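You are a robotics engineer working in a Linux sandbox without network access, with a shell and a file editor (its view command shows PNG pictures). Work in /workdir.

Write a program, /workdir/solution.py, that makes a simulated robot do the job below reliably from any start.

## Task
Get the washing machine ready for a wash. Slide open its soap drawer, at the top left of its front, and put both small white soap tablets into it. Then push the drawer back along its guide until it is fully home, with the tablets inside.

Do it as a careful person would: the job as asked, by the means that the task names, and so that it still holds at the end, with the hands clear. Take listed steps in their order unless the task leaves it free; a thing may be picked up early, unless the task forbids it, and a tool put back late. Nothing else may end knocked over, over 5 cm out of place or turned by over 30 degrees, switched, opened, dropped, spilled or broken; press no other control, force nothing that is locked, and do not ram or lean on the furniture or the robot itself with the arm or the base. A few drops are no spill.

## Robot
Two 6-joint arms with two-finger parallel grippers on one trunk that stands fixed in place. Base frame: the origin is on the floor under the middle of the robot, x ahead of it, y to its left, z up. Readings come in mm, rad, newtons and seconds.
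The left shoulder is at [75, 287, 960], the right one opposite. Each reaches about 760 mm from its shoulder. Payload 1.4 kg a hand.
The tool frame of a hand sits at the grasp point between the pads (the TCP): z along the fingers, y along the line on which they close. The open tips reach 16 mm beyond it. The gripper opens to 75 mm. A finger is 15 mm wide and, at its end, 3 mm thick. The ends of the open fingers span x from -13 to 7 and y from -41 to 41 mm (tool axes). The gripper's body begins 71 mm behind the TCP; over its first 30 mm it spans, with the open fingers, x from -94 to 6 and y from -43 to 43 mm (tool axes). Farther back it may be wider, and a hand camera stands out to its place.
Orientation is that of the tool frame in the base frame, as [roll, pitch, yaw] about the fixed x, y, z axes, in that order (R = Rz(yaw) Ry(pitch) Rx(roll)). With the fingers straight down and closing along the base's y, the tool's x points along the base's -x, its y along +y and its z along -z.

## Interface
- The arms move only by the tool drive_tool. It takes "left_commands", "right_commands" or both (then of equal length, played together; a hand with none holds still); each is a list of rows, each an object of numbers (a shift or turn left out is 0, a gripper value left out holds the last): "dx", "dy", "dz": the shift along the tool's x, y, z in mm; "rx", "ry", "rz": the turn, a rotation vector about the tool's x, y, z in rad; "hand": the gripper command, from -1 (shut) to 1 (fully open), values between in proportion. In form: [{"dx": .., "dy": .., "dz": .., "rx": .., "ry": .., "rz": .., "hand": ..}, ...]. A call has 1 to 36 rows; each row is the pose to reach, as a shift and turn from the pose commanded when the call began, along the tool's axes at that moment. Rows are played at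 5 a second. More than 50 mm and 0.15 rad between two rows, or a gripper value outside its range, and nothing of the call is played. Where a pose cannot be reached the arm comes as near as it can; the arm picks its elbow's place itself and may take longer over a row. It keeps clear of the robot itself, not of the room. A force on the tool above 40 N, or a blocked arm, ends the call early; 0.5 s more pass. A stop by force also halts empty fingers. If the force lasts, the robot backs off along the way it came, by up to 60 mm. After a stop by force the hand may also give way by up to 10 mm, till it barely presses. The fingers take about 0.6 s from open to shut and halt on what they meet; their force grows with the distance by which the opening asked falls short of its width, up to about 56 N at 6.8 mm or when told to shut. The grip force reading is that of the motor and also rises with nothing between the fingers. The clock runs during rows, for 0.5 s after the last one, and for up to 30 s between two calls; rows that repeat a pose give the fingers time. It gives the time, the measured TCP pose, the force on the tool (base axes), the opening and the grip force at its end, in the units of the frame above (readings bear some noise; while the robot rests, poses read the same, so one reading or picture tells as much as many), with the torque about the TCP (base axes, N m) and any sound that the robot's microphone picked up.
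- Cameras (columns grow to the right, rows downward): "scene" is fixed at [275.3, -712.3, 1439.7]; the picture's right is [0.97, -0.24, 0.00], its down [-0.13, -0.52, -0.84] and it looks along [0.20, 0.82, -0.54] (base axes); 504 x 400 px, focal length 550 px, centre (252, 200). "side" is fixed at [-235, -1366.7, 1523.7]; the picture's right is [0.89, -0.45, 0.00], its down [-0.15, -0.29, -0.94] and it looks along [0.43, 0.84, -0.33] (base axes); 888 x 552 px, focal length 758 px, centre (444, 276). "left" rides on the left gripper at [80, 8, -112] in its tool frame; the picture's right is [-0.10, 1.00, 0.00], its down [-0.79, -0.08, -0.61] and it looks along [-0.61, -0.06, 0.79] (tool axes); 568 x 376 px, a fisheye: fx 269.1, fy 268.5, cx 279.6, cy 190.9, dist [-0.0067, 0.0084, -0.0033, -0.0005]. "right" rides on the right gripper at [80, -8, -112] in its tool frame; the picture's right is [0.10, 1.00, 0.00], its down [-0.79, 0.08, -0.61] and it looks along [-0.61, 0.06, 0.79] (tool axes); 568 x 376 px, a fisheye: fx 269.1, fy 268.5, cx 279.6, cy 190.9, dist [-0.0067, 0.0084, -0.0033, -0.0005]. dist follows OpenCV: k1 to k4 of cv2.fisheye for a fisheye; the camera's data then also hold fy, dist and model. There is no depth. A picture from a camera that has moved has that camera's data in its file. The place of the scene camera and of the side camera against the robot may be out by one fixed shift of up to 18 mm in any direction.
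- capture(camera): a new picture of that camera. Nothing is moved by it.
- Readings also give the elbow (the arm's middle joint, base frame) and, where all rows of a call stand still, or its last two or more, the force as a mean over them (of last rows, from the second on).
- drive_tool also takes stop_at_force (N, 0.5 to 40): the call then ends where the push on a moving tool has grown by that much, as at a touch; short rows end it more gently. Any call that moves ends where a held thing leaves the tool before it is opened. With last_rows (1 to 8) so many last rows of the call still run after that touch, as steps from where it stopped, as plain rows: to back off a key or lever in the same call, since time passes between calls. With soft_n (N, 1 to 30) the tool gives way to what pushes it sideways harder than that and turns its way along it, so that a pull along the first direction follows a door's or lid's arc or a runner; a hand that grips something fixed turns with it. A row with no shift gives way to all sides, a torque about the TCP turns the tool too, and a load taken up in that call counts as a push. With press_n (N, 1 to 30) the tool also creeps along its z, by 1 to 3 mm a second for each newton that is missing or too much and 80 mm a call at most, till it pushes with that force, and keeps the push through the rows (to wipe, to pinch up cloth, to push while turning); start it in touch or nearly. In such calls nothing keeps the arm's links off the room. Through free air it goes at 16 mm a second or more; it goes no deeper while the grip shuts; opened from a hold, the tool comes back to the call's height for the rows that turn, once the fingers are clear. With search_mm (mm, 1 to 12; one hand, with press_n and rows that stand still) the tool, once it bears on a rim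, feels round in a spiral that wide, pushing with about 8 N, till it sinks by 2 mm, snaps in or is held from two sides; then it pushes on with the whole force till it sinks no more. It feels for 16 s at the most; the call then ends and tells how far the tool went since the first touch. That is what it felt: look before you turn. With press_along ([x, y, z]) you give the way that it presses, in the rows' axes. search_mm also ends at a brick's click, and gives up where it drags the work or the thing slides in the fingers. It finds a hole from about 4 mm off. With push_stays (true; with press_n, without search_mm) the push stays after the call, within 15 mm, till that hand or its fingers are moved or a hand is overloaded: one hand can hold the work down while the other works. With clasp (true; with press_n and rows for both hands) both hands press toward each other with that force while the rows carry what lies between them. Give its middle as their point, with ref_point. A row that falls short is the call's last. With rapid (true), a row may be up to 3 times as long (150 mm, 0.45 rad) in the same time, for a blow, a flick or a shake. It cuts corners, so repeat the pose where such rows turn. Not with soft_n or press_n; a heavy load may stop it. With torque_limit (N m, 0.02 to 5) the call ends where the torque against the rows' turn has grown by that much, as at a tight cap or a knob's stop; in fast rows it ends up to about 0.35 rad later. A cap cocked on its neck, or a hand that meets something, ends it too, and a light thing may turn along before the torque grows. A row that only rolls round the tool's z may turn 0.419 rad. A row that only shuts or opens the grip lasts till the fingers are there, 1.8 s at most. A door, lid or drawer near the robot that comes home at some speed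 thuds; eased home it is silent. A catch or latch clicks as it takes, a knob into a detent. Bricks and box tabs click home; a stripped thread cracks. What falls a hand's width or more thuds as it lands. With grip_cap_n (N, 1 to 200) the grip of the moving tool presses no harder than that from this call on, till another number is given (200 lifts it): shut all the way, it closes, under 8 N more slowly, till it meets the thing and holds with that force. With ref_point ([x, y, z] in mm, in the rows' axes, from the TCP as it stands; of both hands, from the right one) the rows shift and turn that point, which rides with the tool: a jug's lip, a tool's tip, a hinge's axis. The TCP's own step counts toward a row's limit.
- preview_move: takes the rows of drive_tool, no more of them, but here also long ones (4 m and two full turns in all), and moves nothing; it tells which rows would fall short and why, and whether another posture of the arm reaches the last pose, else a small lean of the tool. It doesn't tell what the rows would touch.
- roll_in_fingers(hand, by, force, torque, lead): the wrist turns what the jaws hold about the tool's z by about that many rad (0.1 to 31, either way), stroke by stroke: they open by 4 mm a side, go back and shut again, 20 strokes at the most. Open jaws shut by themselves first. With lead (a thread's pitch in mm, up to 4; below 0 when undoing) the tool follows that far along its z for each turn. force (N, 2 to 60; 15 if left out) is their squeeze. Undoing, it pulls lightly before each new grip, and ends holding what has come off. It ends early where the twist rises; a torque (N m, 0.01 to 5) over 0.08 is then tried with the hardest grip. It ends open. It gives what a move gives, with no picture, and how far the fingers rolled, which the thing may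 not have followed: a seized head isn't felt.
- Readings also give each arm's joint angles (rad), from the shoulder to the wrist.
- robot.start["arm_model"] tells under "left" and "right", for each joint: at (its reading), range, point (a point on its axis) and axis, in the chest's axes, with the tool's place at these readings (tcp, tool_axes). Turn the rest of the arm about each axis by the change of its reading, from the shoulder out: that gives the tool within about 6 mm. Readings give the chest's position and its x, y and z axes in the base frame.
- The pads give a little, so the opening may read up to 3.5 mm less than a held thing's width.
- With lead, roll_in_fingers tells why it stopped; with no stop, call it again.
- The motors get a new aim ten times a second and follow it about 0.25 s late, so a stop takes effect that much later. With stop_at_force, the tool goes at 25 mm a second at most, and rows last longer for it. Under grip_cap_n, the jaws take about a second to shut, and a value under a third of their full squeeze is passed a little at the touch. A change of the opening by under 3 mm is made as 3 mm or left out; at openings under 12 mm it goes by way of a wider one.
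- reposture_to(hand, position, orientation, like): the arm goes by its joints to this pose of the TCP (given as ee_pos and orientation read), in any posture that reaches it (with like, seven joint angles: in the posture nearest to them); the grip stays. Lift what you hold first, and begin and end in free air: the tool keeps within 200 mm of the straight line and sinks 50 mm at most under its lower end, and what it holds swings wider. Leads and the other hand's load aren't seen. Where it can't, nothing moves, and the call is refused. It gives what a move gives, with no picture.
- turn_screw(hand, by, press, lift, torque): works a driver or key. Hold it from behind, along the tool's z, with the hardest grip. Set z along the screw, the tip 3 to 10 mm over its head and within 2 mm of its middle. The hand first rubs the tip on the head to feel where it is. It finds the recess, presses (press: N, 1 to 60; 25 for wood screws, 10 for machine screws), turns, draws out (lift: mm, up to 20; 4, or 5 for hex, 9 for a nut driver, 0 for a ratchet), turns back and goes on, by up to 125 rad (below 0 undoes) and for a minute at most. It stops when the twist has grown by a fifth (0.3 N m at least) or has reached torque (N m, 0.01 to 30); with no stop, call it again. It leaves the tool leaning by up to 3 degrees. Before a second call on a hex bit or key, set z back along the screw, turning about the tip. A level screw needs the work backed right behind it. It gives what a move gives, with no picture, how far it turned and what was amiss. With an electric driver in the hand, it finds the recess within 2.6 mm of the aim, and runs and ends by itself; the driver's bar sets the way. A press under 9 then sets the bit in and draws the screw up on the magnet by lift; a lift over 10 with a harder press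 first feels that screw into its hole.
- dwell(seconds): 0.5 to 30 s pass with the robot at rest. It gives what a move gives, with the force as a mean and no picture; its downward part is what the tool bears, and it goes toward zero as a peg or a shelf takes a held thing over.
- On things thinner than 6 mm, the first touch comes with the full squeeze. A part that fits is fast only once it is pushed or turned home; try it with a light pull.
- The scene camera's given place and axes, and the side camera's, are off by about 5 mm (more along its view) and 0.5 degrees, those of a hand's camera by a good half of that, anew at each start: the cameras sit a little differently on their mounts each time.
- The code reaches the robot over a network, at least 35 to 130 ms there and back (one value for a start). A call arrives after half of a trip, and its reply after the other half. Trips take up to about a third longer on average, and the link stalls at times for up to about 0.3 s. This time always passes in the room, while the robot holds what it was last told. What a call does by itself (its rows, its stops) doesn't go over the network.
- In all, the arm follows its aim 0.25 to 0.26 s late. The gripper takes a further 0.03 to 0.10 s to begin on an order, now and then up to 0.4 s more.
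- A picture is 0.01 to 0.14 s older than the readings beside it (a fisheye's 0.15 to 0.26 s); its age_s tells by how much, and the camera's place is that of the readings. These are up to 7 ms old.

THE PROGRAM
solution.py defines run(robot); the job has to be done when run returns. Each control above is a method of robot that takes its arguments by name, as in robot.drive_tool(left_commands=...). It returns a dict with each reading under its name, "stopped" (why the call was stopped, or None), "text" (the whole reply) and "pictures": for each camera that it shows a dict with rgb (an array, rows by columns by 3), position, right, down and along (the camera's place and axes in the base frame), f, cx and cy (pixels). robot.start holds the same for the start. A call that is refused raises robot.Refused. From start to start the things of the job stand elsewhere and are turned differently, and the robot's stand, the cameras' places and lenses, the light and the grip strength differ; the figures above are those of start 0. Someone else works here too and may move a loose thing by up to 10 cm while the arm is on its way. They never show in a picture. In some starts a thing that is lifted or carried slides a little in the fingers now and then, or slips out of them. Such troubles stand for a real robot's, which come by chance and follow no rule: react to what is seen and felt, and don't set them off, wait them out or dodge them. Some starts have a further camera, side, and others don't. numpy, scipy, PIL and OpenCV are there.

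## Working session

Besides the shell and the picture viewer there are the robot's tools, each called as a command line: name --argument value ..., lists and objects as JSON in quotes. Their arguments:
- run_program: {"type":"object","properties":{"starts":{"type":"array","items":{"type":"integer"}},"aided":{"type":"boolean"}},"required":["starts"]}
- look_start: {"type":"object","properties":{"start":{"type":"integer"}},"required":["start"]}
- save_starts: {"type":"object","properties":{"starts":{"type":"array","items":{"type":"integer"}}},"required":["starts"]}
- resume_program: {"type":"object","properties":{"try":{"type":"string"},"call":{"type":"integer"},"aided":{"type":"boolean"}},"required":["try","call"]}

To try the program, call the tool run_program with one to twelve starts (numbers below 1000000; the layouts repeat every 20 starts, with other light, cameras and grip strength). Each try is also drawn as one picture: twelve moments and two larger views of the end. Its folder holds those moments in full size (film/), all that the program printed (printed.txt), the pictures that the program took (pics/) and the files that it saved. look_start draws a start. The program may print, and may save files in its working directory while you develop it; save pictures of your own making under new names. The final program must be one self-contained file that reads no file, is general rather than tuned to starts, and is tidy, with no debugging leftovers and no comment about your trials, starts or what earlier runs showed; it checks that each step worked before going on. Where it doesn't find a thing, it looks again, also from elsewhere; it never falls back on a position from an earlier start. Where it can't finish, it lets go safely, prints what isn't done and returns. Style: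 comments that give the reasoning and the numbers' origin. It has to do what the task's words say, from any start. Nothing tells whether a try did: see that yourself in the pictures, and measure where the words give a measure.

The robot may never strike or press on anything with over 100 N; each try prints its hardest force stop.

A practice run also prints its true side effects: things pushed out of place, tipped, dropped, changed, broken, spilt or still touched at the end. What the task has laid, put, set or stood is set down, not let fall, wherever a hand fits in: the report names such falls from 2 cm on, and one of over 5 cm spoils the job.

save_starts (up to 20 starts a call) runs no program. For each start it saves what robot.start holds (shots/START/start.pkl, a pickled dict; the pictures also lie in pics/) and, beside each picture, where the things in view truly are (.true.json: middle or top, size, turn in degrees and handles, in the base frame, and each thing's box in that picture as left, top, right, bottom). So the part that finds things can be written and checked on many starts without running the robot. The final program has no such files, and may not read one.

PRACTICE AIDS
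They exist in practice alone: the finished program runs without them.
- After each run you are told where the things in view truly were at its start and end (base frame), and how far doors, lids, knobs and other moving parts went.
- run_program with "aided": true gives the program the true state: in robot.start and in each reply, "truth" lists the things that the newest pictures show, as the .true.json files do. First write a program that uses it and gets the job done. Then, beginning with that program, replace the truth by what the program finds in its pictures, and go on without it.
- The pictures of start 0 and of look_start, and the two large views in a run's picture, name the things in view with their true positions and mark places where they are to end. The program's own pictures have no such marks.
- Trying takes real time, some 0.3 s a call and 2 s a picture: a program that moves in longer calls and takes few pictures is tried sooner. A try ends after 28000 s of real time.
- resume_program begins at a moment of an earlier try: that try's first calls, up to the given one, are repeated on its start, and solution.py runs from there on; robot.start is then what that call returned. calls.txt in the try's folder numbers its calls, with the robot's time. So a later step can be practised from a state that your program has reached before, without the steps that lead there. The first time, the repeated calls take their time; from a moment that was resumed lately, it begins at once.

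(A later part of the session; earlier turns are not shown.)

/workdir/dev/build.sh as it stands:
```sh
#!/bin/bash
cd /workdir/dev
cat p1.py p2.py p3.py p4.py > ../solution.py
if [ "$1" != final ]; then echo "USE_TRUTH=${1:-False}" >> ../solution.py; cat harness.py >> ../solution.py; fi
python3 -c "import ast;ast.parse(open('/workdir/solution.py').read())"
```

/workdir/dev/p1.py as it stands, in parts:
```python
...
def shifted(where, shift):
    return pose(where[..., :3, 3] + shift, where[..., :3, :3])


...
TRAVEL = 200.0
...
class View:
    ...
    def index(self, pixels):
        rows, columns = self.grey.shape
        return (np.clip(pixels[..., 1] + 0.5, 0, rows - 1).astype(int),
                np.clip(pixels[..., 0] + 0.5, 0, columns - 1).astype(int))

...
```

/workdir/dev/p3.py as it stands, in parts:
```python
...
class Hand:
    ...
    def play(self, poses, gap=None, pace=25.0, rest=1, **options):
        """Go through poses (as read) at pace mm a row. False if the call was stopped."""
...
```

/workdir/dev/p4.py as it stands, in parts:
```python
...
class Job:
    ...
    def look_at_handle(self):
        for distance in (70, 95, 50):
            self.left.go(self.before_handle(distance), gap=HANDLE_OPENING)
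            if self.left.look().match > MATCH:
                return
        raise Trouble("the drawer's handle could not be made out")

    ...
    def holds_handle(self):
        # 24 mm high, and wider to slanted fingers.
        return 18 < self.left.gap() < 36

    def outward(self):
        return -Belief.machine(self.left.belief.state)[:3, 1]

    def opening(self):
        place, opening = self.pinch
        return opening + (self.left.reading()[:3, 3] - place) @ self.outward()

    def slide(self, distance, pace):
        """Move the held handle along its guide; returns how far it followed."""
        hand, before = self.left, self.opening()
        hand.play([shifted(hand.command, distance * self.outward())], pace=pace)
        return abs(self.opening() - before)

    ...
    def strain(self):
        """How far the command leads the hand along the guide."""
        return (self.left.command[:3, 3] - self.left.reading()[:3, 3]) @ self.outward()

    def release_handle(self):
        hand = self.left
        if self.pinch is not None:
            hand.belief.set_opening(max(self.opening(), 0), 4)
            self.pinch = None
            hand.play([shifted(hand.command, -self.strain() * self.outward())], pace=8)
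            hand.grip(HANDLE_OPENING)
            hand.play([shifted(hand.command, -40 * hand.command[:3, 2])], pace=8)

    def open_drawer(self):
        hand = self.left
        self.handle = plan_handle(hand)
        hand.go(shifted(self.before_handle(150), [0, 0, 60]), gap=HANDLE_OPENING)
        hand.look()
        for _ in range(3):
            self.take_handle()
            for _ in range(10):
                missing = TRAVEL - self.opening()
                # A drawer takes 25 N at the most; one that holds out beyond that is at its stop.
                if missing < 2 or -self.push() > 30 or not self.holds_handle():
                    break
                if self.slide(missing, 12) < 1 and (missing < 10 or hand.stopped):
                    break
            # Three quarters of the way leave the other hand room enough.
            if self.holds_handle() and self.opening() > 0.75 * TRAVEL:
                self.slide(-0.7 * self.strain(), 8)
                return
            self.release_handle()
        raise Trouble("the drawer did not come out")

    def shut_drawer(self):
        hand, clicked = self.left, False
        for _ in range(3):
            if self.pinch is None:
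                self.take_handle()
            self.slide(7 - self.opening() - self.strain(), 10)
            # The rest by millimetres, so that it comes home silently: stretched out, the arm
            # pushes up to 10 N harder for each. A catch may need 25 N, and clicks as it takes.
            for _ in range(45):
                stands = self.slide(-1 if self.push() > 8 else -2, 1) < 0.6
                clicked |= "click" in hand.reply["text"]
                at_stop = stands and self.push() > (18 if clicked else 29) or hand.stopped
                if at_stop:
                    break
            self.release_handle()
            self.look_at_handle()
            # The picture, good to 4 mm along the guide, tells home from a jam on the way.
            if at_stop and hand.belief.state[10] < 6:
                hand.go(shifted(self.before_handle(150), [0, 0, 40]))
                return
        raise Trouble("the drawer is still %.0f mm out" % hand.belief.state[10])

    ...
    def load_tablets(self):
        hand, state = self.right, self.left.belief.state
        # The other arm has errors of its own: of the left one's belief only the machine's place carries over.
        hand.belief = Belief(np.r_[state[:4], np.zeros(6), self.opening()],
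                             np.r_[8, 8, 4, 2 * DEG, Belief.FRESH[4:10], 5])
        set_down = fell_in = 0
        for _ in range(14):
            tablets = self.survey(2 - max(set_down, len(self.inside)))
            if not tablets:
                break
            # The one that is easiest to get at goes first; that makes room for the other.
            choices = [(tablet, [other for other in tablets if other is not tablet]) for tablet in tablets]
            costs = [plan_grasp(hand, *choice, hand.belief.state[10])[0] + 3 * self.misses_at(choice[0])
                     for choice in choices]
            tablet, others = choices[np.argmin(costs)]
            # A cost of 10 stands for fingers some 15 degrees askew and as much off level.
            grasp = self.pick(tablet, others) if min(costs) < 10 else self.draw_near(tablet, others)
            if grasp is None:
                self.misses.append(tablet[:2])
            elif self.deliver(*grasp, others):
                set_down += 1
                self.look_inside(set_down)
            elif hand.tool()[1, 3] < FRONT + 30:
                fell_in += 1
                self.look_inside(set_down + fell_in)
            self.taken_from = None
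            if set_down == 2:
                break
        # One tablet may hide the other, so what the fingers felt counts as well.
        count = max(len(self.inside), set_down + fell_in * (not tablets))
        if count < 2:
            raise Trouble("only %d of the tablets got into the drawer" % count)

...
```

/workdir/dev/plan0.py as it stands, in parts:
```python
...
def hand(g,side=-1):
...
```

```bash
cd /workdir/dev && python3 - <<'E'
import glob,re,numpy as np
for d in sorted(glob.glob('/workdir/runs/01[028]_start*')):
    R=[]
    for l in open(d+'/trace.txt'):
        m=re.match(r'(\d+) \d+s l (\S+) tip \[(.*?)\] lag \[(.*?)\] F \[(.*?)\]',l)
        if m and ('shut' in m[2] or m[2]=='grip<release_handle'):
            t,g,F=[np.array(m[i].split(),float) for i in (3,4,5)]; o=np.array([-.707,.707,0]); R.append((m[2],t[1],-g@o,F@o,'click' in l))
    if not R: continue
    k=[r[0] for r in R].index('release_handle<shut_drawer') if 'release_handle<shut_drawer' in [r[0] for r in R] else None
    if k is None: continue
    end=R[k-1][1]
    print(d[-8:],' '.join('%.0f/%.0f%s'%(end-r[1],r[3],'c'*r[4]) for r in R[:k])[-150:],'| strain %.1f'%R[k-1][2],'-> d %.1f F %.0f'%(end-R[k][1],R[k][3]),'open d %.1f F %.0f'%(end-R[k+1][1],R[k+1][3]))
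E
```

```text
start100 8/6 5/4 4/7 4/8 3/10 3/14 3/13 0/15c 0/15 0/23 | strain -5.1 -> d 0.3 F 10 open d 0.8 F 0
start105 6/7 4/6 3/5 2/14 2/16 0/14c 0/18 | strain -2.9 -> d -0.1 F 12 open d 0.1 F 2
start109 7/7 5/6 3/11 3/11 3/15 2/15 0/22c 0/17 0/25 | strain -3.0 -> d 0.1 F 15 open d 0.9 F 3
start110 7/9 6/9 4/11 4/13 2/15 1/17c 0/18 0/24 | strain 0.1 -> d 0.0 F 25 open d 0.6 F 10
start112 8/6 4/4 4/8 4/7 3/10 1/10c 0/13 0/15 0/17 0/20 | strain -5.6 -> d 0.4 F 7 open d 0.0 F 3
2_start0 7/8 5/5 3/6 3/10 2/11 0/8c 0/10 0/15 0/15 0/19 | strain -5.4 -> d 0.1 F 8 open d 0.6 F 1
start103 7/6 4/6 3/9 3/10 1/10c 0/12 0/16 0/21 | strain -2.8 -> d -0.2 F 12 open d 0.1 F -0
start104 8/8 6/8 4/11 4/9 3/10 3/12 2/15 2/14c 1/14 0/18 0/23 | strain -3.7 -> d 0.2 F 10 open d 0.1 F 5
start202 7/9 5/9 4/10 3/10 2/13 0/14 0/21c | strain 0.3 -> d -0.4 F 14 open d 0.9 F 8
start203 7/6 5/6 3/10 2/11 0/11c 0/11 0/13 0/19 | strain -2.3 -> d -0.2 F 16 open d 0.6 F 1
start204 8/6 6/7 5/7 3/13 2/17 2/16 1/16c 0/19 0/23 | strain -3.3 -> d 0.3 F 10 open d 0.9 F 5
start206 9/6 7/6 4/7 3/10 2/8 1/10c 1/9 0/16 0/17 0/21 | strain -5.1 -> d 0.3 F 1 open d 1.4 F 1
start208 8/6 5/6 4/9 3/13 2/15 1/14c 0/16 0/22 | strain -1.9 -> d 0.0 F 18 open d 0.6 F -1
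start210 6/9 4/13 4/9 4/11 3/12 1/12c 1/10 0/18 0/23 | strain -0.7 -> d 0.0 F 24 open d 1.5 F 11
start211 3/16 2/19 2/18 0/19c 0/25 | strain 3.1 -> d 0.2 F -3 open d 0.8 F 0
start217 7/6 5/1 4/9 4/11 3/14 2/15 0/16c 0/22 | strain -1.8 -> d -0.1 F 14 open d 0.1 F 2
```

```bash
cd /workdir/dev && python3 - <<'E'
s=open('p4.py').read()
s=s.replace('''            hand.play([shifted(hand.command, -self.strain() * self.outward())], pace=8)
''','')
s=s.replace('''            # Three quarters of the way leave the other hand room enough.
            if self.holds_handle() and self.opening() > 0.75 * TRAVEL:
                self.slide(-0.7 * self.strain(), 8)
                return
''','''            self.slide(-0.7 * self.strain(), 8)
            # Three quarters of the way leave the other hand room enough.
            if self.holds_handle() and self.opening() > 0.75 * TRAVEL:
                return
''')
s=s.replace("self.slide(7 - self.opening() - self.strain(), 10)","self.slide(11 - self.opening() - self.strain(), 10)")
s=s.replace('''                    break
            self.release_handle()
            self.look_at_handle()
''','''                    break
            # Ease off, though too little to pull, so that the opened fingers do not spring forward.
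            self.slide(2.5 * (not hand.stopped), 2)
            self.release_handle()
            self.look_at_handle()
''')
s=s.replace('''            if not tablets:
                break
            # The one''','''            if not tablets:
                break
            fell_in = min(fell_in, max(2 - set_down - len(tablets), 0))
            # The one''')
s=s.replace('''        # One tablet may hide the other, so what the fingers felt counts as well.
''','''        # One tablet may hide the other, so what the fingers felt counts as well: one
        # that slipped out at the compartment and lies nowhere on the top has dropped in.
''')
open('p4.py','w').write(s)
E
./build.sh
```

```text
(no output)
```

run_program --starts '[200,201,205,207,209,212,213,214,215,216,218,219]'

```text
start 200: the program ran to its end; ended at 182 s after 106 calls; force stops 0; side effects: none; picture: runs/019_start200/film.png
truly, at the start (base frame, mm): washing machine soap drawer middle [667.0, -121.0, 770.0], slid to 0.0 (shut 0.0, open 200.0); dishwasher tablet middle [638.0, -90.0, 857.0], turned -112.0 degrees; dishwasher tablet middle [559.0, -177.0, 857.0], turned -159.0 degrees; washing machine power button middle [370.0, -299.0, 760.0], slid to -0.0 (shut 0.0, open 2.0); washing machine program dial middle [474.0, -184.0, 776.0], turned to -0.0 degrees (shut 0.0, open 315.0); washing machine start button middle [296.0, -374.0, 760.0], slid to -0.0 (shut 0.0, open 2.0); bread board middle [275.0, 460.0, 1165.0], turned -45.0 degrees; face cloth middle [652.0, -368.0, 853.0], its own corners [[430.0, -365.0, 853.0], [642.0, -581.0, 853.0], [863.0, -372.0, 853.0], [651.0, -156.0, 853.0]], 100% lying open
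truly, at the end (base frame, mm): washing machine soap drawer middle [667.0, -121.0, 770.0], slid to 0.0 (shut 0.0, open 200.0); dishwasher tablet middle [700.0, -93.0, 762.0], turned -133.0 degrees; dishwasher tablet middle [694.0, -86.0, 748.0], turned -136.0 degrees; washing machine program dial middle [474.0, -184.0, 776.0], turned to -0.0 degrees (shut 0.0, open 315.0); face cloth middle [652.0, -368.0, 853.0], its own corners [[430.0, -365.0, 853.0], [642.0, -581.0, 853.0], [863.0, -372.0, 853.0], [651.0, -156.0, 853.0]], 100% lying open; washing machine power button middle [370.0, -299.0, 760.0], slid to -0.0 (shut 0.0, open 2.0)
truly, parts that move: washing machine soap drawer slides from 0 (shut) to 200 (open) mm: 0 at the start, 0 to 197.6 on the way, 0 at the end; washing machine power button slides from 0 (shut) to 2 (open) mm: -0 at the start, -0 to -0 on the way, -0 at the end; washing machine program dial turns from 0 (shut) to 315 (open) degrees: -0 at the start, -0 to -0 on the way, -0 at the end; washing machine start button slides from 0 (shut) to 2 (open) mm: -0 at the start, -0 to -0 on the way, -0 at the end; washing machine door turns from 0 (shut) to 130 (open) degrees: 0 at the start, 0 to 0 on the way, 0 at the end
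Done: both tablets are in the drawer, and it is home.
calls 106 looks 16 real 507s low matches []

start 201: the program ran to its end; ended at 168 s after 94 calls; force stops 0; side effects: none; picture: runs/019_start201/film.png
truly, at the start (base frame, mm): washing machine soap drawer middle [702.0, -156.0, 770.0], slid to 0.0 (shut 0.0, open 200.0); dishwasher tablet middle [687.0, -109.0, 857.0], turned 113.0 degrees; dishwasher tablet middle [613.0, -191.0, 857.0], turned -126.0 degrees; washing machine power button middle [406.0, -335.0, 760.0], slid to -0.0 (shut 0.0, open 2.0); washing machine program dial middle [510.0, -219.0, 776.0], turned to -0.0 degrees (shut 0.0, open 315.0); washing machine start button middle [332.0, -409.0, 760.0], slid to -0.0 (shut 0.0, open 2.0); bread board middle [311.0, 424.0, 1165.0], turned -45.0 degrees
truly, at the end (base frame, mm): washing machine soap drawer middle [702.0, -156.0, 770.0], slid to 0.0 (shut 0.0, open 200.0); dishwasher tablet middle [785.0, -174.0, 748.0], turned 121.0 degrees; dishwasher tablet middle [734.0, -129.0, 748.0], turned -138.0 degrees; washing machine program dial middle [510.0, -219.0, 776.0], turned to -0.0 degrees (shut 0.0, open 315.0); washing machine power button middle [406.0, -335.0, 760.0], slid to -0.0 (shut 0.0, open 2.0); washing machine start button middle [332.0, -409.0, 760.0], slid to -0.0 (shut 0.0, open 2.0); face cloth middle [687.0, -403.0, 853.0], its own corners [[466.0, -401.0, 853.0], [678.0, -616.0, 853.0], [898.0, -407.0, 853.0], [686.0, -192.0, 853.0]], 100% lying open
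truly, parts that move: washing machine soap drawer slides from 0 (shut) to 200 (open) mm: 0 at the start, 0 to 197.4 on the way, 0 at the end; washing machine power button slides from 0 (shut) to 2 (open) mm: -0 at the start, -0 to -0 on the way, -0 at the end; washing machine program dial turns from 0 (shut) to 315 (open) degrees: -0 at the start, -0 to -0 on the way, -0 at the end; washing machine start button slides from 0 (shut) to 2 (open) mm: -0 at the start, -0 to -0 on the way, -0 at the end; washing machine door turns from 0 (shut) to 130 (open) degrees: 0 at the start, 0 to 0 on the way, 0 at the end
Done: both tablets are in the drawer, and it is home.
calls 94 looks 17 real 456s low matches []

start 205: the program ran to its end; ended at 187 s after 106 calls; force stops 0; side effects: none; picture: runs/019_start205/film.png
truly, at the start (base frame, mm): washing machine soap drawer middle [667.0, -192.0, 770.0], slid to 0.0 (shut 0.0, open 200.0); dishwasher tablet middle [612.0, -167.0, 857.0], turned 73.0 degrees; dishwasher tablet middle [556.0, -249.0, 857.0], turned -110.0 degrees; washing machine start button middle [296.0, -444.0, 760.0], slid to -0.0 (shut 0.0, open 2.0); washing machine power button middle [370.0, -370.0, 760.0], slid to -0.0 (shut 0.0, open 2.0); bread board middle [275.0, 389.0, 1165.0], turned -45.0 degrees; washing machine program dial middle [474.0, -255.0, 776.0], turned to -0.0 degrees (shut 0.0, open 315.0)
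truly, at the end (base frame, mm): washing machine soap drawer middle [667.0, -192.0, 770.0], slid to 0.0 (shut 0.0, open 200.0); dishwasher tablet middle [723.0, -185.0, 748.0], turned 43.0 degrees; dishwasher tablet middle [694.0, -157.0, 748.0], turned -134.0 degrees; washing machine program dial middle [474.0, -255.0, 776.0], turned to -0.0 degrees (shut 0.0, open 315.0); washing machine power button middle [370.0, -370.0, 760.0], slid to -0.0 (shut 0.0, open 2.0); washing machine start button middle [296.0, -444.0, 760.0], slid to -0.0 (shut 0.0, open 2.0); face cloth middle [652.0, -438.0, 853.0], its own corners [[430.0, -436.0, 853.0], [643.0, -652.0, 853.0], [863.0, -442.0, 853.0], [651.0, -227.0, 853.0]], 100% lying open
truly, parts that move: washing machine soap drawer slides from 0 (shut) to 200 (open) mm: 0 at the start, 0 to 196.8 on the way, 0 at the end; washing machine start button slides from 0 (shut) to 2 (open) mm: -0 at the start, -0 to -0 on the way, -0 at the end; washing machine power button slides from 0 (shut) to 2 (open) mm: -0 at the start, -0 to -0 on the way, -0 at the end; washing machine program dial turns from 0 (shut) to 315 (open) degrees: -0 at the start, -0 to -0 on the way, -0 at the end; washing machine door turns from 0 (shut) to 130 (open) degrees: 0 at the start, 0 to 0 on the way, 0 at the end
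Done: both tablets are in the drawer, and it is home.
calls 106 looks 15 real 519s low matches []

start 207: the program ran to its end; ended at 171 s after 99 calls; force stops 0; side effects: none; picture: runs/019_start207/film.png
truly, at the start (base frame, mm): washing machine soap drawer middle [737.0, -192.0, 770.0], slid to 0.0 (shut 0.0, open 200.0); dishwasher tablet middle [740.0, -172.0, 857.0], turned -124.0 degrees; dishwasher tablet middle [661.0, -251.0, 857.0], turned -140.0 degrees; bread board middle [346.0, 389.0, 1165.0], turned -45.0 degrees; washing machine power button middle [441.0, -370.0, 760.0], slid to -0.0 (shut 0.0, open 2.0); washing machine program dial middle [545.0, -255.0, 776.0], turned to -0.0 degrees (shut 0.0, open 315.0); washing machine start button middle [367.0, -444.0, 760.0], slid to -0.0 (shut 0.0, open 2.0)
truly, at the end (base frame, mm): washing machine soap drawer middle [737.0, -192.0, 770.0], slid to 0.0 (shut 0.0, open 200.0); dishwasher tablet middle [762.0, -163.0, 762.0], turned -44.0 degrees; dishwasher tablet middle [764.0, -154.0, 748.0], turned -134.0 degrees; washing machine program dial middle [545.0, -255.0, 776.0], turned to -0.0 degrees (shut 0.0, open 315.0); washing machine power button middle [441.0, -370.0, 760.0], slid to -0.0 (shut 0.0, open 2.0); face cloth middle [723.0, -438.0, 853.0], its own corners [[501.0, -436.0, 853.0], [713.0, -652.0, 853.0], [934.0, -442.0, 853.0], [721.0, -227.0, 853.0]], 100% lying open; washing machine door middle [545.0, -265.0, 442.0], turned to 0.0 degrees (shut 0.0, open 130.0)
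truly, parts that move: washing machine soap drawer slides from 0 (shut) to 200 (open) mm: 0 at the start, 0 to 200 on the way, 0 at the end; washing machine power button slides from 0 (shut) to 2 (open) mm: -0 at the start, -0 to -0 on the way, -0 at the end; washing machine program dial turns from 0 (shut) to 315 (open) degrees: -0 at the start, -0 to -0 on the way, -0 at the end; washing machine start button slides from 0 (shut) to 2 (open) mm: -0 at the start, -0 to -0 on the way, -0 at the end; washing machine door turns from 0 (shut) to 130 (open) degrees: 0 at the start, 0 to 0 on the way, 0 at the end
Done: both tablets are in the drawer, and it is home.
calls 99 looks 16 real 488s low matches []

start 209: the program ran to its end; ended at 178 s after 109 calls; force stops 0; side effects: none; picture: runs/019_start209/film.png
truly, at the start (base frame, mm): washing machine soap drawer middle [702.0, -156.0, 770.0], slid to 0.0 (shut 0.0, open 200.0); dishwasher tablet middle [675.0, -133.0, 857.0], turned -102.0 degrees; dishwasher tablet middle [564.0, -229.0, 857.0], turned 24.0 degrees; washing machine power button middle [406.0, -335.0, 760.0], slid to -0.0 (shut 0.0, open 2.0); washing machine program dial middle [510.0, -219.0, 776.0], turned to -0.0 degrees (shut 0.0, open 315.0); bread board middle [311.0, 424.0, 1165.0], turned -45.0 degrees; washing machine start button middle [332.0, -409.0, 760.0], slid to -0.0 (shut 0.0, open 2.0)
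truly, at the end (base frame, mm): washing machine soap drawer middle [702.0, -156.0, 770.0], slid to 0.0 (shut 0.0, open 200.0); dishwasher tablet middle [733.0, -130.0, 762.0], turned -48.0 degrees; dishwasher tablet middle [733.0, -119.0, 748.0], turned 46.0 degrees; washing machine program dial middle [510.0, -219.0, 776.0], turned to -0.0 degrees (shut 0.0, open 315.0); face cloth middle [687.0, -403.0, 853.0], its own corners [[466.0, -401.0, 853.0], [678.0, -616.0, 853.0], [898.0, -407.0, 853.0], [686.0, -192.0, 853.0]], 100% lying open; washing machine power button middle [406.0, -335.0, 760.0], slid to -0.0 (shut 0.0, open 2.0)
truly, parts that move: washing machine soap drawer slides from 0 (shut) to 200 (open) mm: 0 at the start, 0 to 198.2 on the way, 0 at the end; washing machine power button slides from 0 (shut) to 2 (open) mm: -0 at the start, -0 to -0 on the way, -0 at the end; washing machine program dial turns from 0 (shut) to 315 (open) degrees: -0 at the start, -0 to -0 on the way, -0 at the end; washing machine start button slides from 0 (shut) to 2 (open) mm: -0 at the start, -0 to -0 on the way, -0 at the end; washing machine door turns from 0 (shut) to 130 (open) degrees: 0 at the start, 0 to 0 on the way, 0 at the end
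Done: both tablets are in the drawer, and it is home.
calls 109 looks 16 real 488s low matches []

start 212: the program ran to its end; ended at 179 s after 103 calls; force stops 0; side effects: none; picture: runs/019_start212/film.png
truly, at the start (base frame, mm): washing machine soap drawer middle [631.0, -156.0, 770.0], slid to 0.0 (shut 0.0, open 200.0); dishwasher tablet middle [629.0, -130.0, 857.0], turned 151.0 degrees; dishwasher tablet middle [582.0, -180.0, 857.0], turned -40.0 degrees; washing machine start button middle [261.0, -409.0, 760.0], slid to -0.0 (shut 0.0, open 2.0); washing machine power button middle [335.0, -335.0, 760.0], slid to -0.0 (shut 0.0, open 2.0); bread board middle [240.0, 424.0, 1165.0], turned -45.0 degrees; washing machine program dial middle [439.0, -219.0, 776.0], turned to -0.0 degrees (shut 0.0, open 315.0); face cloth middle [617.0, -403.0, 853.0], its own corners [[395.0, -401.0, 853.0], [607.0, -616.0, 853.0], [828.0, -407.0, 853.0], [615.0, -192.0, 853.0]], 100% lying open; powder crock middle [608.0, -707.0, 900.0], turned -135.0 degrees
truly, at the end (base frame, mm): washing machine soap drawer middle [631.0, -156.0, 770.0], slid to 0.0 (shut 0.0, open 200.0); dishwasher tablet middle [687.0, -149.0, 748.0], turned -134.0 degrees; dishwasher tablet middle [659.0, -120.0, 748.0], turned 47.0 degrees; washing machine program dial middle [439.0, -219.0, 776.0], turned to -0.0 degrees (shut 0.0, open 315.0); washing machine power button middle [335.0, -335.0, 760.0], slid to -0.0 (shut 0.0, open 2.0); washing machine start button middle [261.0, -409.0, 760.0], slid to -0.0 (shut 0.0, open 2.0); face cloth middle [617.0, -403.0, 853.0], its own corners [[395.0, -401.0, 853.0], [607.0, -616.0, 853.0], [828.0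, -407.0, 853.0], [615.0, -192.0, 853.0]], 100% lying open
truly, parts that move: washing machine soap drawer slides from 0 (shut) to 200 (open) mm: 0 at the start, 0 to 197.4 on the way, 0 at the end; washing machine start button slides from 0 (shut) to 2 (open) mm: -0 at the start, -0 to -0 on the way, -0 at the end; washing machine power button slides from 0 (shut) to 2 (open) mm: -0 at the start, -0 to -0 on the way, -0 at the end; washing machine program dial turns from 0 (shut) to 315 (open) degrees: -0 at the start, -0 to -0 on the way, -0 at the end; washing machine door turns from 0 (shut) to 130 (open) degrees: 0 at the start, 0 to 0 on the way, 0 at the end
Done: both tablets are in the drawer, and it is home.
calls 103 looks 15 real 505s low matches []

start 213: the program ran to its end; ended at 224 s after 131 calls; force stops 0; side effects: none; picture: runs/019_start213/film.png
truly, at the start (base frame, mm): washing machine soap drawer middle [702.0, -156.0, 770.0], slid to 0.0 (shut 0.0, open 200.0); dishwasher tablet middle [705.0, -139.0, 857.0], turned -121.0 degrees; dishwasher tablet middle [607.0, -225.0, 857.0], turned -79.0 degrees; washing machine start button middle [332.0, -409.0, 760.0], slid to -0.0 (shut 0.0, open 2.0); washing machine power button middle [406.0, -335.0, 760.0], slid to -0.0 (shut 0.0, open 2.0); bread board middle [311.0, 424.0, 1165.0], turned -45.0 degrees; washing machine program dial middle [510.0, -219.0, 776.0], turned to -0.0 degrees (shut 0.0, open 315.0)
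truly, at the end (base frame, mm): washing machine soap drawer middle [702.0, -156.0, 770.0], slid to 0.0 (shut 0.0, open 200.0); dishwasher tablet middle [723.0, -118.0, 762.0], turned -34.0 degrees; dishwasher tablet middle [731.0, -124.0, 748.0], turned -45.0 degrees; washing machine program dial middle [510.0, -219.0, 776.0], turned to -0.0 degrees (shut 0.0, open 315.0); face cloth middle [687.0, -403.0, 853.0], its own corners [[466.0, -401.0, 853.0], [678.0, -616.0, 853.0], [898.0, -407.0, 853.0], [686.0, -192.0, 853.0]], 100% lying open; washing machine power button middle [406.0, -335.0, 760.0], slid to -0.0 (shut 0.0, open 2.0)
truly, parts that move: washing machine soap drawer slides from 0 (shut) to 200 (open) mm: 0 at the start, 0 to 197.6 on the way, 0 at the end; washing machine start button slides from 0 (shut) to 2 (open) mm: -0 at the start, -0 to -0 on the way, -0 at the end; washing machine power button slides from 0 (shut) to 2 (open) mm: -0 at the start, -0 to -0 on the way, -0 at the end; washing machine program dial turns from 0 (shut) to 315 (open) degrees: -0 at the start, -0 to -0 on the way, -0 at the end; washing machine door turns from 0 (shut) to 130 (open) degrees: 0 at the start, 0 to 0 on the way, 0 at the end; washer's stopcock turns from 0 (shut) to 90 (open) degrees: 90 at the start, 90 to 90 on the way, 90 at the end
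Done: both tablets are in the drawer, and it is home.
calls 131 looks 22 real 627s low matches []

start 214: the program ran to its end; ended at 208 s after 119 calls; force stops 0; side effects: none; picture: runs/019_start214/film.png
truly, at the start (base frame, mm): washing machine soap drawer middle [631.0, -156.0, 770.0], slid to 0.0 (shut 0.0, open 200.0); dishwasher tablet middle [615.0, -134.0, 857.0], turned -45.0 degrees; dishwasher tablet middle [567.0, -161.0, 857.0], turned 69.0 degrees; washing machine program dial middle [439.0, -219.0, 776.0], turned to -0.0 degrees (shut 0.0, open 315.0); washing machine power button middle [335.0, -335.0, 760.0], slid to -0.0 (shut 0.0, open 2.0); bread board middle [240.0, 424.0, 1165.0], turned -45.0 degrees; washing machine start button middle [261.0, -409.0, 760.0], slid to -0.0 (shut 0.0, open 2.0); face cloth middle [617.0, -403.0, 853.0], its own corners [[395.0, -401.0, 853.0], [607.0, -616.0, 853.0], [828.0, -407.0, 853.0], [615.0, -192.0, 853.0]], 100% lying open
truly, at the end (base frame, mm): washing machine soap drawer middle [631.0, -156.0, 770.0], slid to 0.0 (shut 0.0, open 200.0); dishwasher tablet middle [689.0, -152.0, 748.0], turned 49.0 degrees; dishwasher tablet middle [664.0, -121.0, 748.0], turned 45.0 degrees; washing machine program dial middle [439.0, -219.0, 776.0], turned to -0.0 degrees (shut 0.0, open 315.0); washing machine power button middle [335.0, -335.0, 760.0], slid to -0.0 (shut 0.0, open 2.0); washing machine start button middle [261.0, -409.0, 760.0], slid to -0.0 (shut 0.0, open 2.0); face cloth middle [617.0, -403.0, 853.0], its own corners [[395.0, -401.0, 853.0], [607.0, -616.0, 853.0], [828.0, -407.0, 853.0], [615.0, -192.0, 853.0]], 100% lying open
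truly, parts that move: washing machine soap drawer slides from 0 (shut) to 200 (open) mm: 0 at the start, 0 to 198 on the way, 0 at the end; washing machine program dial turns from 0 (shut) to 315 (open) degrees: -0 at the start, -0 to -0 on the way, -0 at the end; washing machine power button slides from 0 (shut) to 2 (open) mm: -0 at the start, -0 to -0 on the way, -0 at the end; washing machine start button slides from 0 (shut) to 2 (open) mm: -0 at the start, -0 to -0 on the way, -0 at the end; washing machine door turns from 0 (shut) to 130 (open) degrees: 0 at the start, 0 to 0 on the way, 0 at the end
Done: both tablets are in the drawer, and it is home.
calls 119 looks 18 real 572s low matches []

start 215: the program ran to its end; ended at 181 s after 105 calls; force stops 0; side effects: none; picture: runs/019_start215/film.png
truly, at the start (base frame, mm): washing machine soap drawer middle [667.0, -192.0, 770.0], slid to 0.0 (shut 0.0, open 200.0); dishwasher tablet middle [650.0, -152.0, 857.0], turned 133.0 degrees; dishwasher tablet middle [551.0, -244.0, 857.0], turned 100.0 degrees; bread board middle [275.0, 389.0, 1165.0], turned -45.0 degrees; washing machine program dial middle [474.0, -255.0, 776.0], turned to -0.0 degrees (shut 0.0, open 315.0); washing machine power button middle [370.0, -370.0, 760.0], slid to -0.0 (shut 0.0, open 2.0); washing machine start button middle [296.0, -444.0, 760.0], slid to -0.0 (shut 0.0, open 2.0)
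truly, at the end (base frame, mm): washing machine soap drawer middle [667.0, -192.0, 770.0], slid to 0.0 (shut 0.0, open 200.0); dishwasher tablet middle [693.0, -152.0, 748.0], turned -130.0 degrees; dishwasher tablet middle [725.0, -191.0, 748.0], turned 137.0 degrees; washing machine program dial middle [474.0, -255.0, 776.0], turned to -0.0 degrees (shut 0.0, open 315.0); washing machine power button middle [370.0, -370.0, 760.0], slid to -0.0 (shut 0.0, open 2.0); washing machine start button middle [296.0, -444.0, 760.0], slid to -0.0 (shut 0.0, open 2.0); face cloth middle [652.0, -438.0, 853.0], its own corners [[430.0, -436.0, 853.0], [643.0, -652.0, 853.0], [863.0, -442.0, 853.0], [651.0, -227.0, 853.0]], 100% lying open
truly, parts that move: washing machine soap drawer slides from 0 (shut) to 200 (open) mm: 0 at the start, 0 to 196.9 on the way, 0 at the end; washing machine program dial turns from 0 (shut) to 315 (open) degrees: -0 at the start, -0 to -0 on the way, -0 at the end; washing machine power button slides from 0 (shut) to 2 (open) mm: -0 at the start, -0 to -0 on the way, -0 at the end; washing machine start button slides from 0 (shut) to 2 (open) mm: -0 at the start, -0 to -0 on the way, -0 at the end; washing machine door turns from 0 (shut) to 130 (open) degrees: 0 at the start, 0 to 0 on the way, 0 at the end
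Done: both tablets are in the drawer, and it is home.
calls 105 looks 15 real 510s low matches []

start 216: the program ran to its end; ended at 167 s after 100 calls; force stops 0; side effects: none; picture: runs/019_start216/film.png
truly, at the start (base frame, mm): washing machine soap drawer middle [702.0, -156.0, 770.0], slid to 0.0 (shut 0.0, open 200.0); dishwasher tablet middle [688.0, -149.0, 857.0], turned 88.0 degrees; dishwasher tablet middle [641.0, -178.0, 857.0], turned 171.0 degrees; washing machine start button middle [332.0, -409.0, 760.0], slid to -0.0 (shut 0.0, open 2.0); washing machine power button middle [406.0, -335.0, 760.0], slid to -0.0 (shut 0.0, open 2.0); bread board middle [311.0, 424.0, 1165.0], turned -45.0 degrees; washing machine program dial middle [510.0, -219.0, 776.0], turned to -0.0 degrees (shut 0.0, open 315.0)
truly, at the end (base frame, mm): washing machine soap drawer middle [702.0, -156.0, 770.0], slid to 0.0 (shut 0.0, open 200.0); dishwasher tablet middle [734.0, -130.0, 762.0], turned 131.0 degrees; dishwasher tablet middle [729.0, -123.0, 748.0], turned -135.0 degrees; washing machine program dial middle [510.0, -219.0, 776.0], turned to -0.0 degrees (shut 0.0, open 315.0); face cloth middle [687.0, -403.0, 853.0], its own corners [[466.0, -401.0, 853.0], [678.0, -616.0, 853.0], [898.0, -407.0, 853.0], [686.0, -192.0, 853.0]], 100% lying open; washing machine power button middle [406.0, -335.0, 760.0], slid to -0.0 (shut 0.0, open 2.0)
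truly, parts that move: washing machine soap drawer slides from 0 (shut) to 200 (open) mm: 0 at the start, 0 to 197.7 on the way, 0 at the end; washing machine start button slides from 0 (shut) to 2 (open) mm: -0 at the start, -0 to -0 on the way, -0 at the end; washing machine power button slides from 0 (shut) to 2 (open) mm: -0 at the start, -0 to -0 on the way, -0 at the end; washing machine program dial turns from 0 (shut) to 315 (open) degrees: -0 at the start, -0 to -0 on the way, -0 at the end; washing machine door turns from 0 (shut) to 130 (open) degrees: 0 at the start, 0 to 0 on the way, 0 at the end
Done: both tablets are in the drawer, and it is home.
calls 100 looks 16 real 461s low matches []

start 218: the program ran to its end; ended at 196 s after 100 calls; force stops 0; side effects: none; picture: runs/019_start218/film.png
truly, at the start (base frame, mm): washing machine soap drawer middle [702.0, -156.0, 770.0], slid to 0.0 (shut 0.0, open 200.0); dishwasher tablet middle [652.0, -128.0, 857.0], turned 125.0 degrees; dishwasher tablet middle [564.0, -239.0, 857.0], turned -24.0 degrees; washing machine power button middle [406.0, -335.0, 760.0], slid to -0.0 (shut 0.0, open 2.0); washing machine program dial middle [510.0, -219.0, 776.0], turned to -0.0 degrees (shut 0.0, open 315.0); washing machine start button middle [332.0, -409.0, 760.0], slid to -0.0 (shut 0.0, open 2.0); bread board middle [311.0, 424.0, 1165.0], turned -45.0 degrees
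truly, at the end (base frame, mm): washing machine soap drawer middle [566.0, -20.0, 770.0], slid to 192.6 (shut 0.0, open 200.0); dishwasher tablet middle [653.0, -128.0, 857.0], turned 125.0 degrees; washing machine soap drawer inside top [613.0, -5.0, 741.0], turned -135.0 degrees; dishwasher tablet middle [622.0, -147.0, 857.0], turned 32.0 degrees; washing machine program dial middle [510.0, -219.0, 776.0], turned to -0.0 degrees (shut 0.0, open 315.0); washing machine power button middle [406.0, -335.0, 760.0], slid to -0.0 (shut 0.0, open 2.0); face cloth middle [687.0, -403.0, 853.0], its own corners [[466.0, -401.0, 853.0], [678.0, -616.0, 853.0], [898.0, -407.0, 853.0], [686.0, -192.0, 853.0]], 100% lying open; washing machine door middle [510.0, -230.0, 442.0], turned to 0.0 degrees (shut 0.0, open 130.0)
truly, parts that move: washing machine soap drawer slides from 0 (shut) to 200 (open) mm: 0 at the start, 0 to 193.4 on the way, 192.6 at the end; washing machine power button slides from 0 (shut) to 2 (open) mm: -0 at the start, -0 to -0 on the way, -0 at the end; washing machine program dial turns from 0 (shut) to 315 (open) degrees: -0 at the start, -0 to -0 on the way, -0 at the end; washing machine start button slides from 0 (shut) to 2 (open) mm: -0 at the start, -0 to -0 on the way, -0 at the end; washing machine door turns from 0 (shut) to 130 (open) degrees: 0 at the start, 0 to 0 on the way, 0 at the end
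Stopped, because only 1 of the tablets got into the drawer. Not done: put both tablets in, push the drawer home.
calls 100 looks 40 real 592s low matches ['3:0.44']

start 219: the program ran to its end; ended at 181 s after 106 calls; force stops 0; side effects: none; picture: runs/019_start219/film.png
truly, at the start (base frame, mm): washing machine soap drawer middle [667.0, -192.0, 770.0], slid to 0.0 (shut 0.0, open 200.0); dishwasher tablet middle [663.0, -177.0, 857.0], turned 131.0 degrees; dishwasher tablet middle [585.0, -237.0, 857.0], turned 12.0 degrees; washing machine start button middle [296.0, -444.0, 760.0], slid to -0.0 (shut 0.0, open 2.0); bread board middle [275.0, 389.0, 1165.0], turned -45.0 degrees; washing machine power button middle [370.0, -370.0, 760.0], slid to -0.0 (shut 0.0, open 2.0); washing machine program dial middle [474.0, -255.0, 776.0], turned to -0.0 degrees (shut 0.0, open 315.0)
truly, at the end (base frame, mm): washing machine soap drawer middle [667.0, -192.0, 770.0], slid to 0.0 (shut 0.0, open 200.0); dishwasher tablet middle [725.0, -189.0, 748.0], turned 132.0 degrees; dishwasher tablet middle [691.0, -156.0, 748.0], turned 47.0 degrees; washing machine program dial middle [474.0, -255.0, 776.0], turned to -0.0 degrees (shut 0.0, open 315.0); washing machine power button middle [370.0, -370.0, 760.0], slid to -0.0 (shut 0.0, open 2.0); washing machine start button middle [296.0, -444.0, 760.0], slid to -0.0 (shut 0.0, open 2.0); face cloth middle [652.0, -438.0, 853.0], its own corners [[430.0, -436.0, 853.0], [643.0, -652.0, 853.0], [863.0, -442.0, 853.0], [651.0, -227.0, 853.0]], 100% lying open
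truly, parts that move: washing machine soap drawer slides from 0 (shut) to 200 (open) mm: 0 at the start, 0 to 198.8 on the way, 0 at the end; washing machine start button slides from 0 (shut) to 2 (open) mm: -0 at the start, -0 to -0 on the way, -0 at the end; washing machine power button slides from 0 (shut) to 2 (open) mm: -0 at the start, -0 to -0 on the way, -0 at the end; washing machine program dial turns from 0 (shut) to 315 (open) degrees: -0 at the start, -0 to -0 on the way, -0 at the end; washing machine door turns from 0 (shut) to 130 (open) degrees: 0 at the start, 0 to 0 on the way, 0 at the end
Done: both tablets are in the drawer, and it is home.
calls 106 looks 15 real 492s low matches []
```

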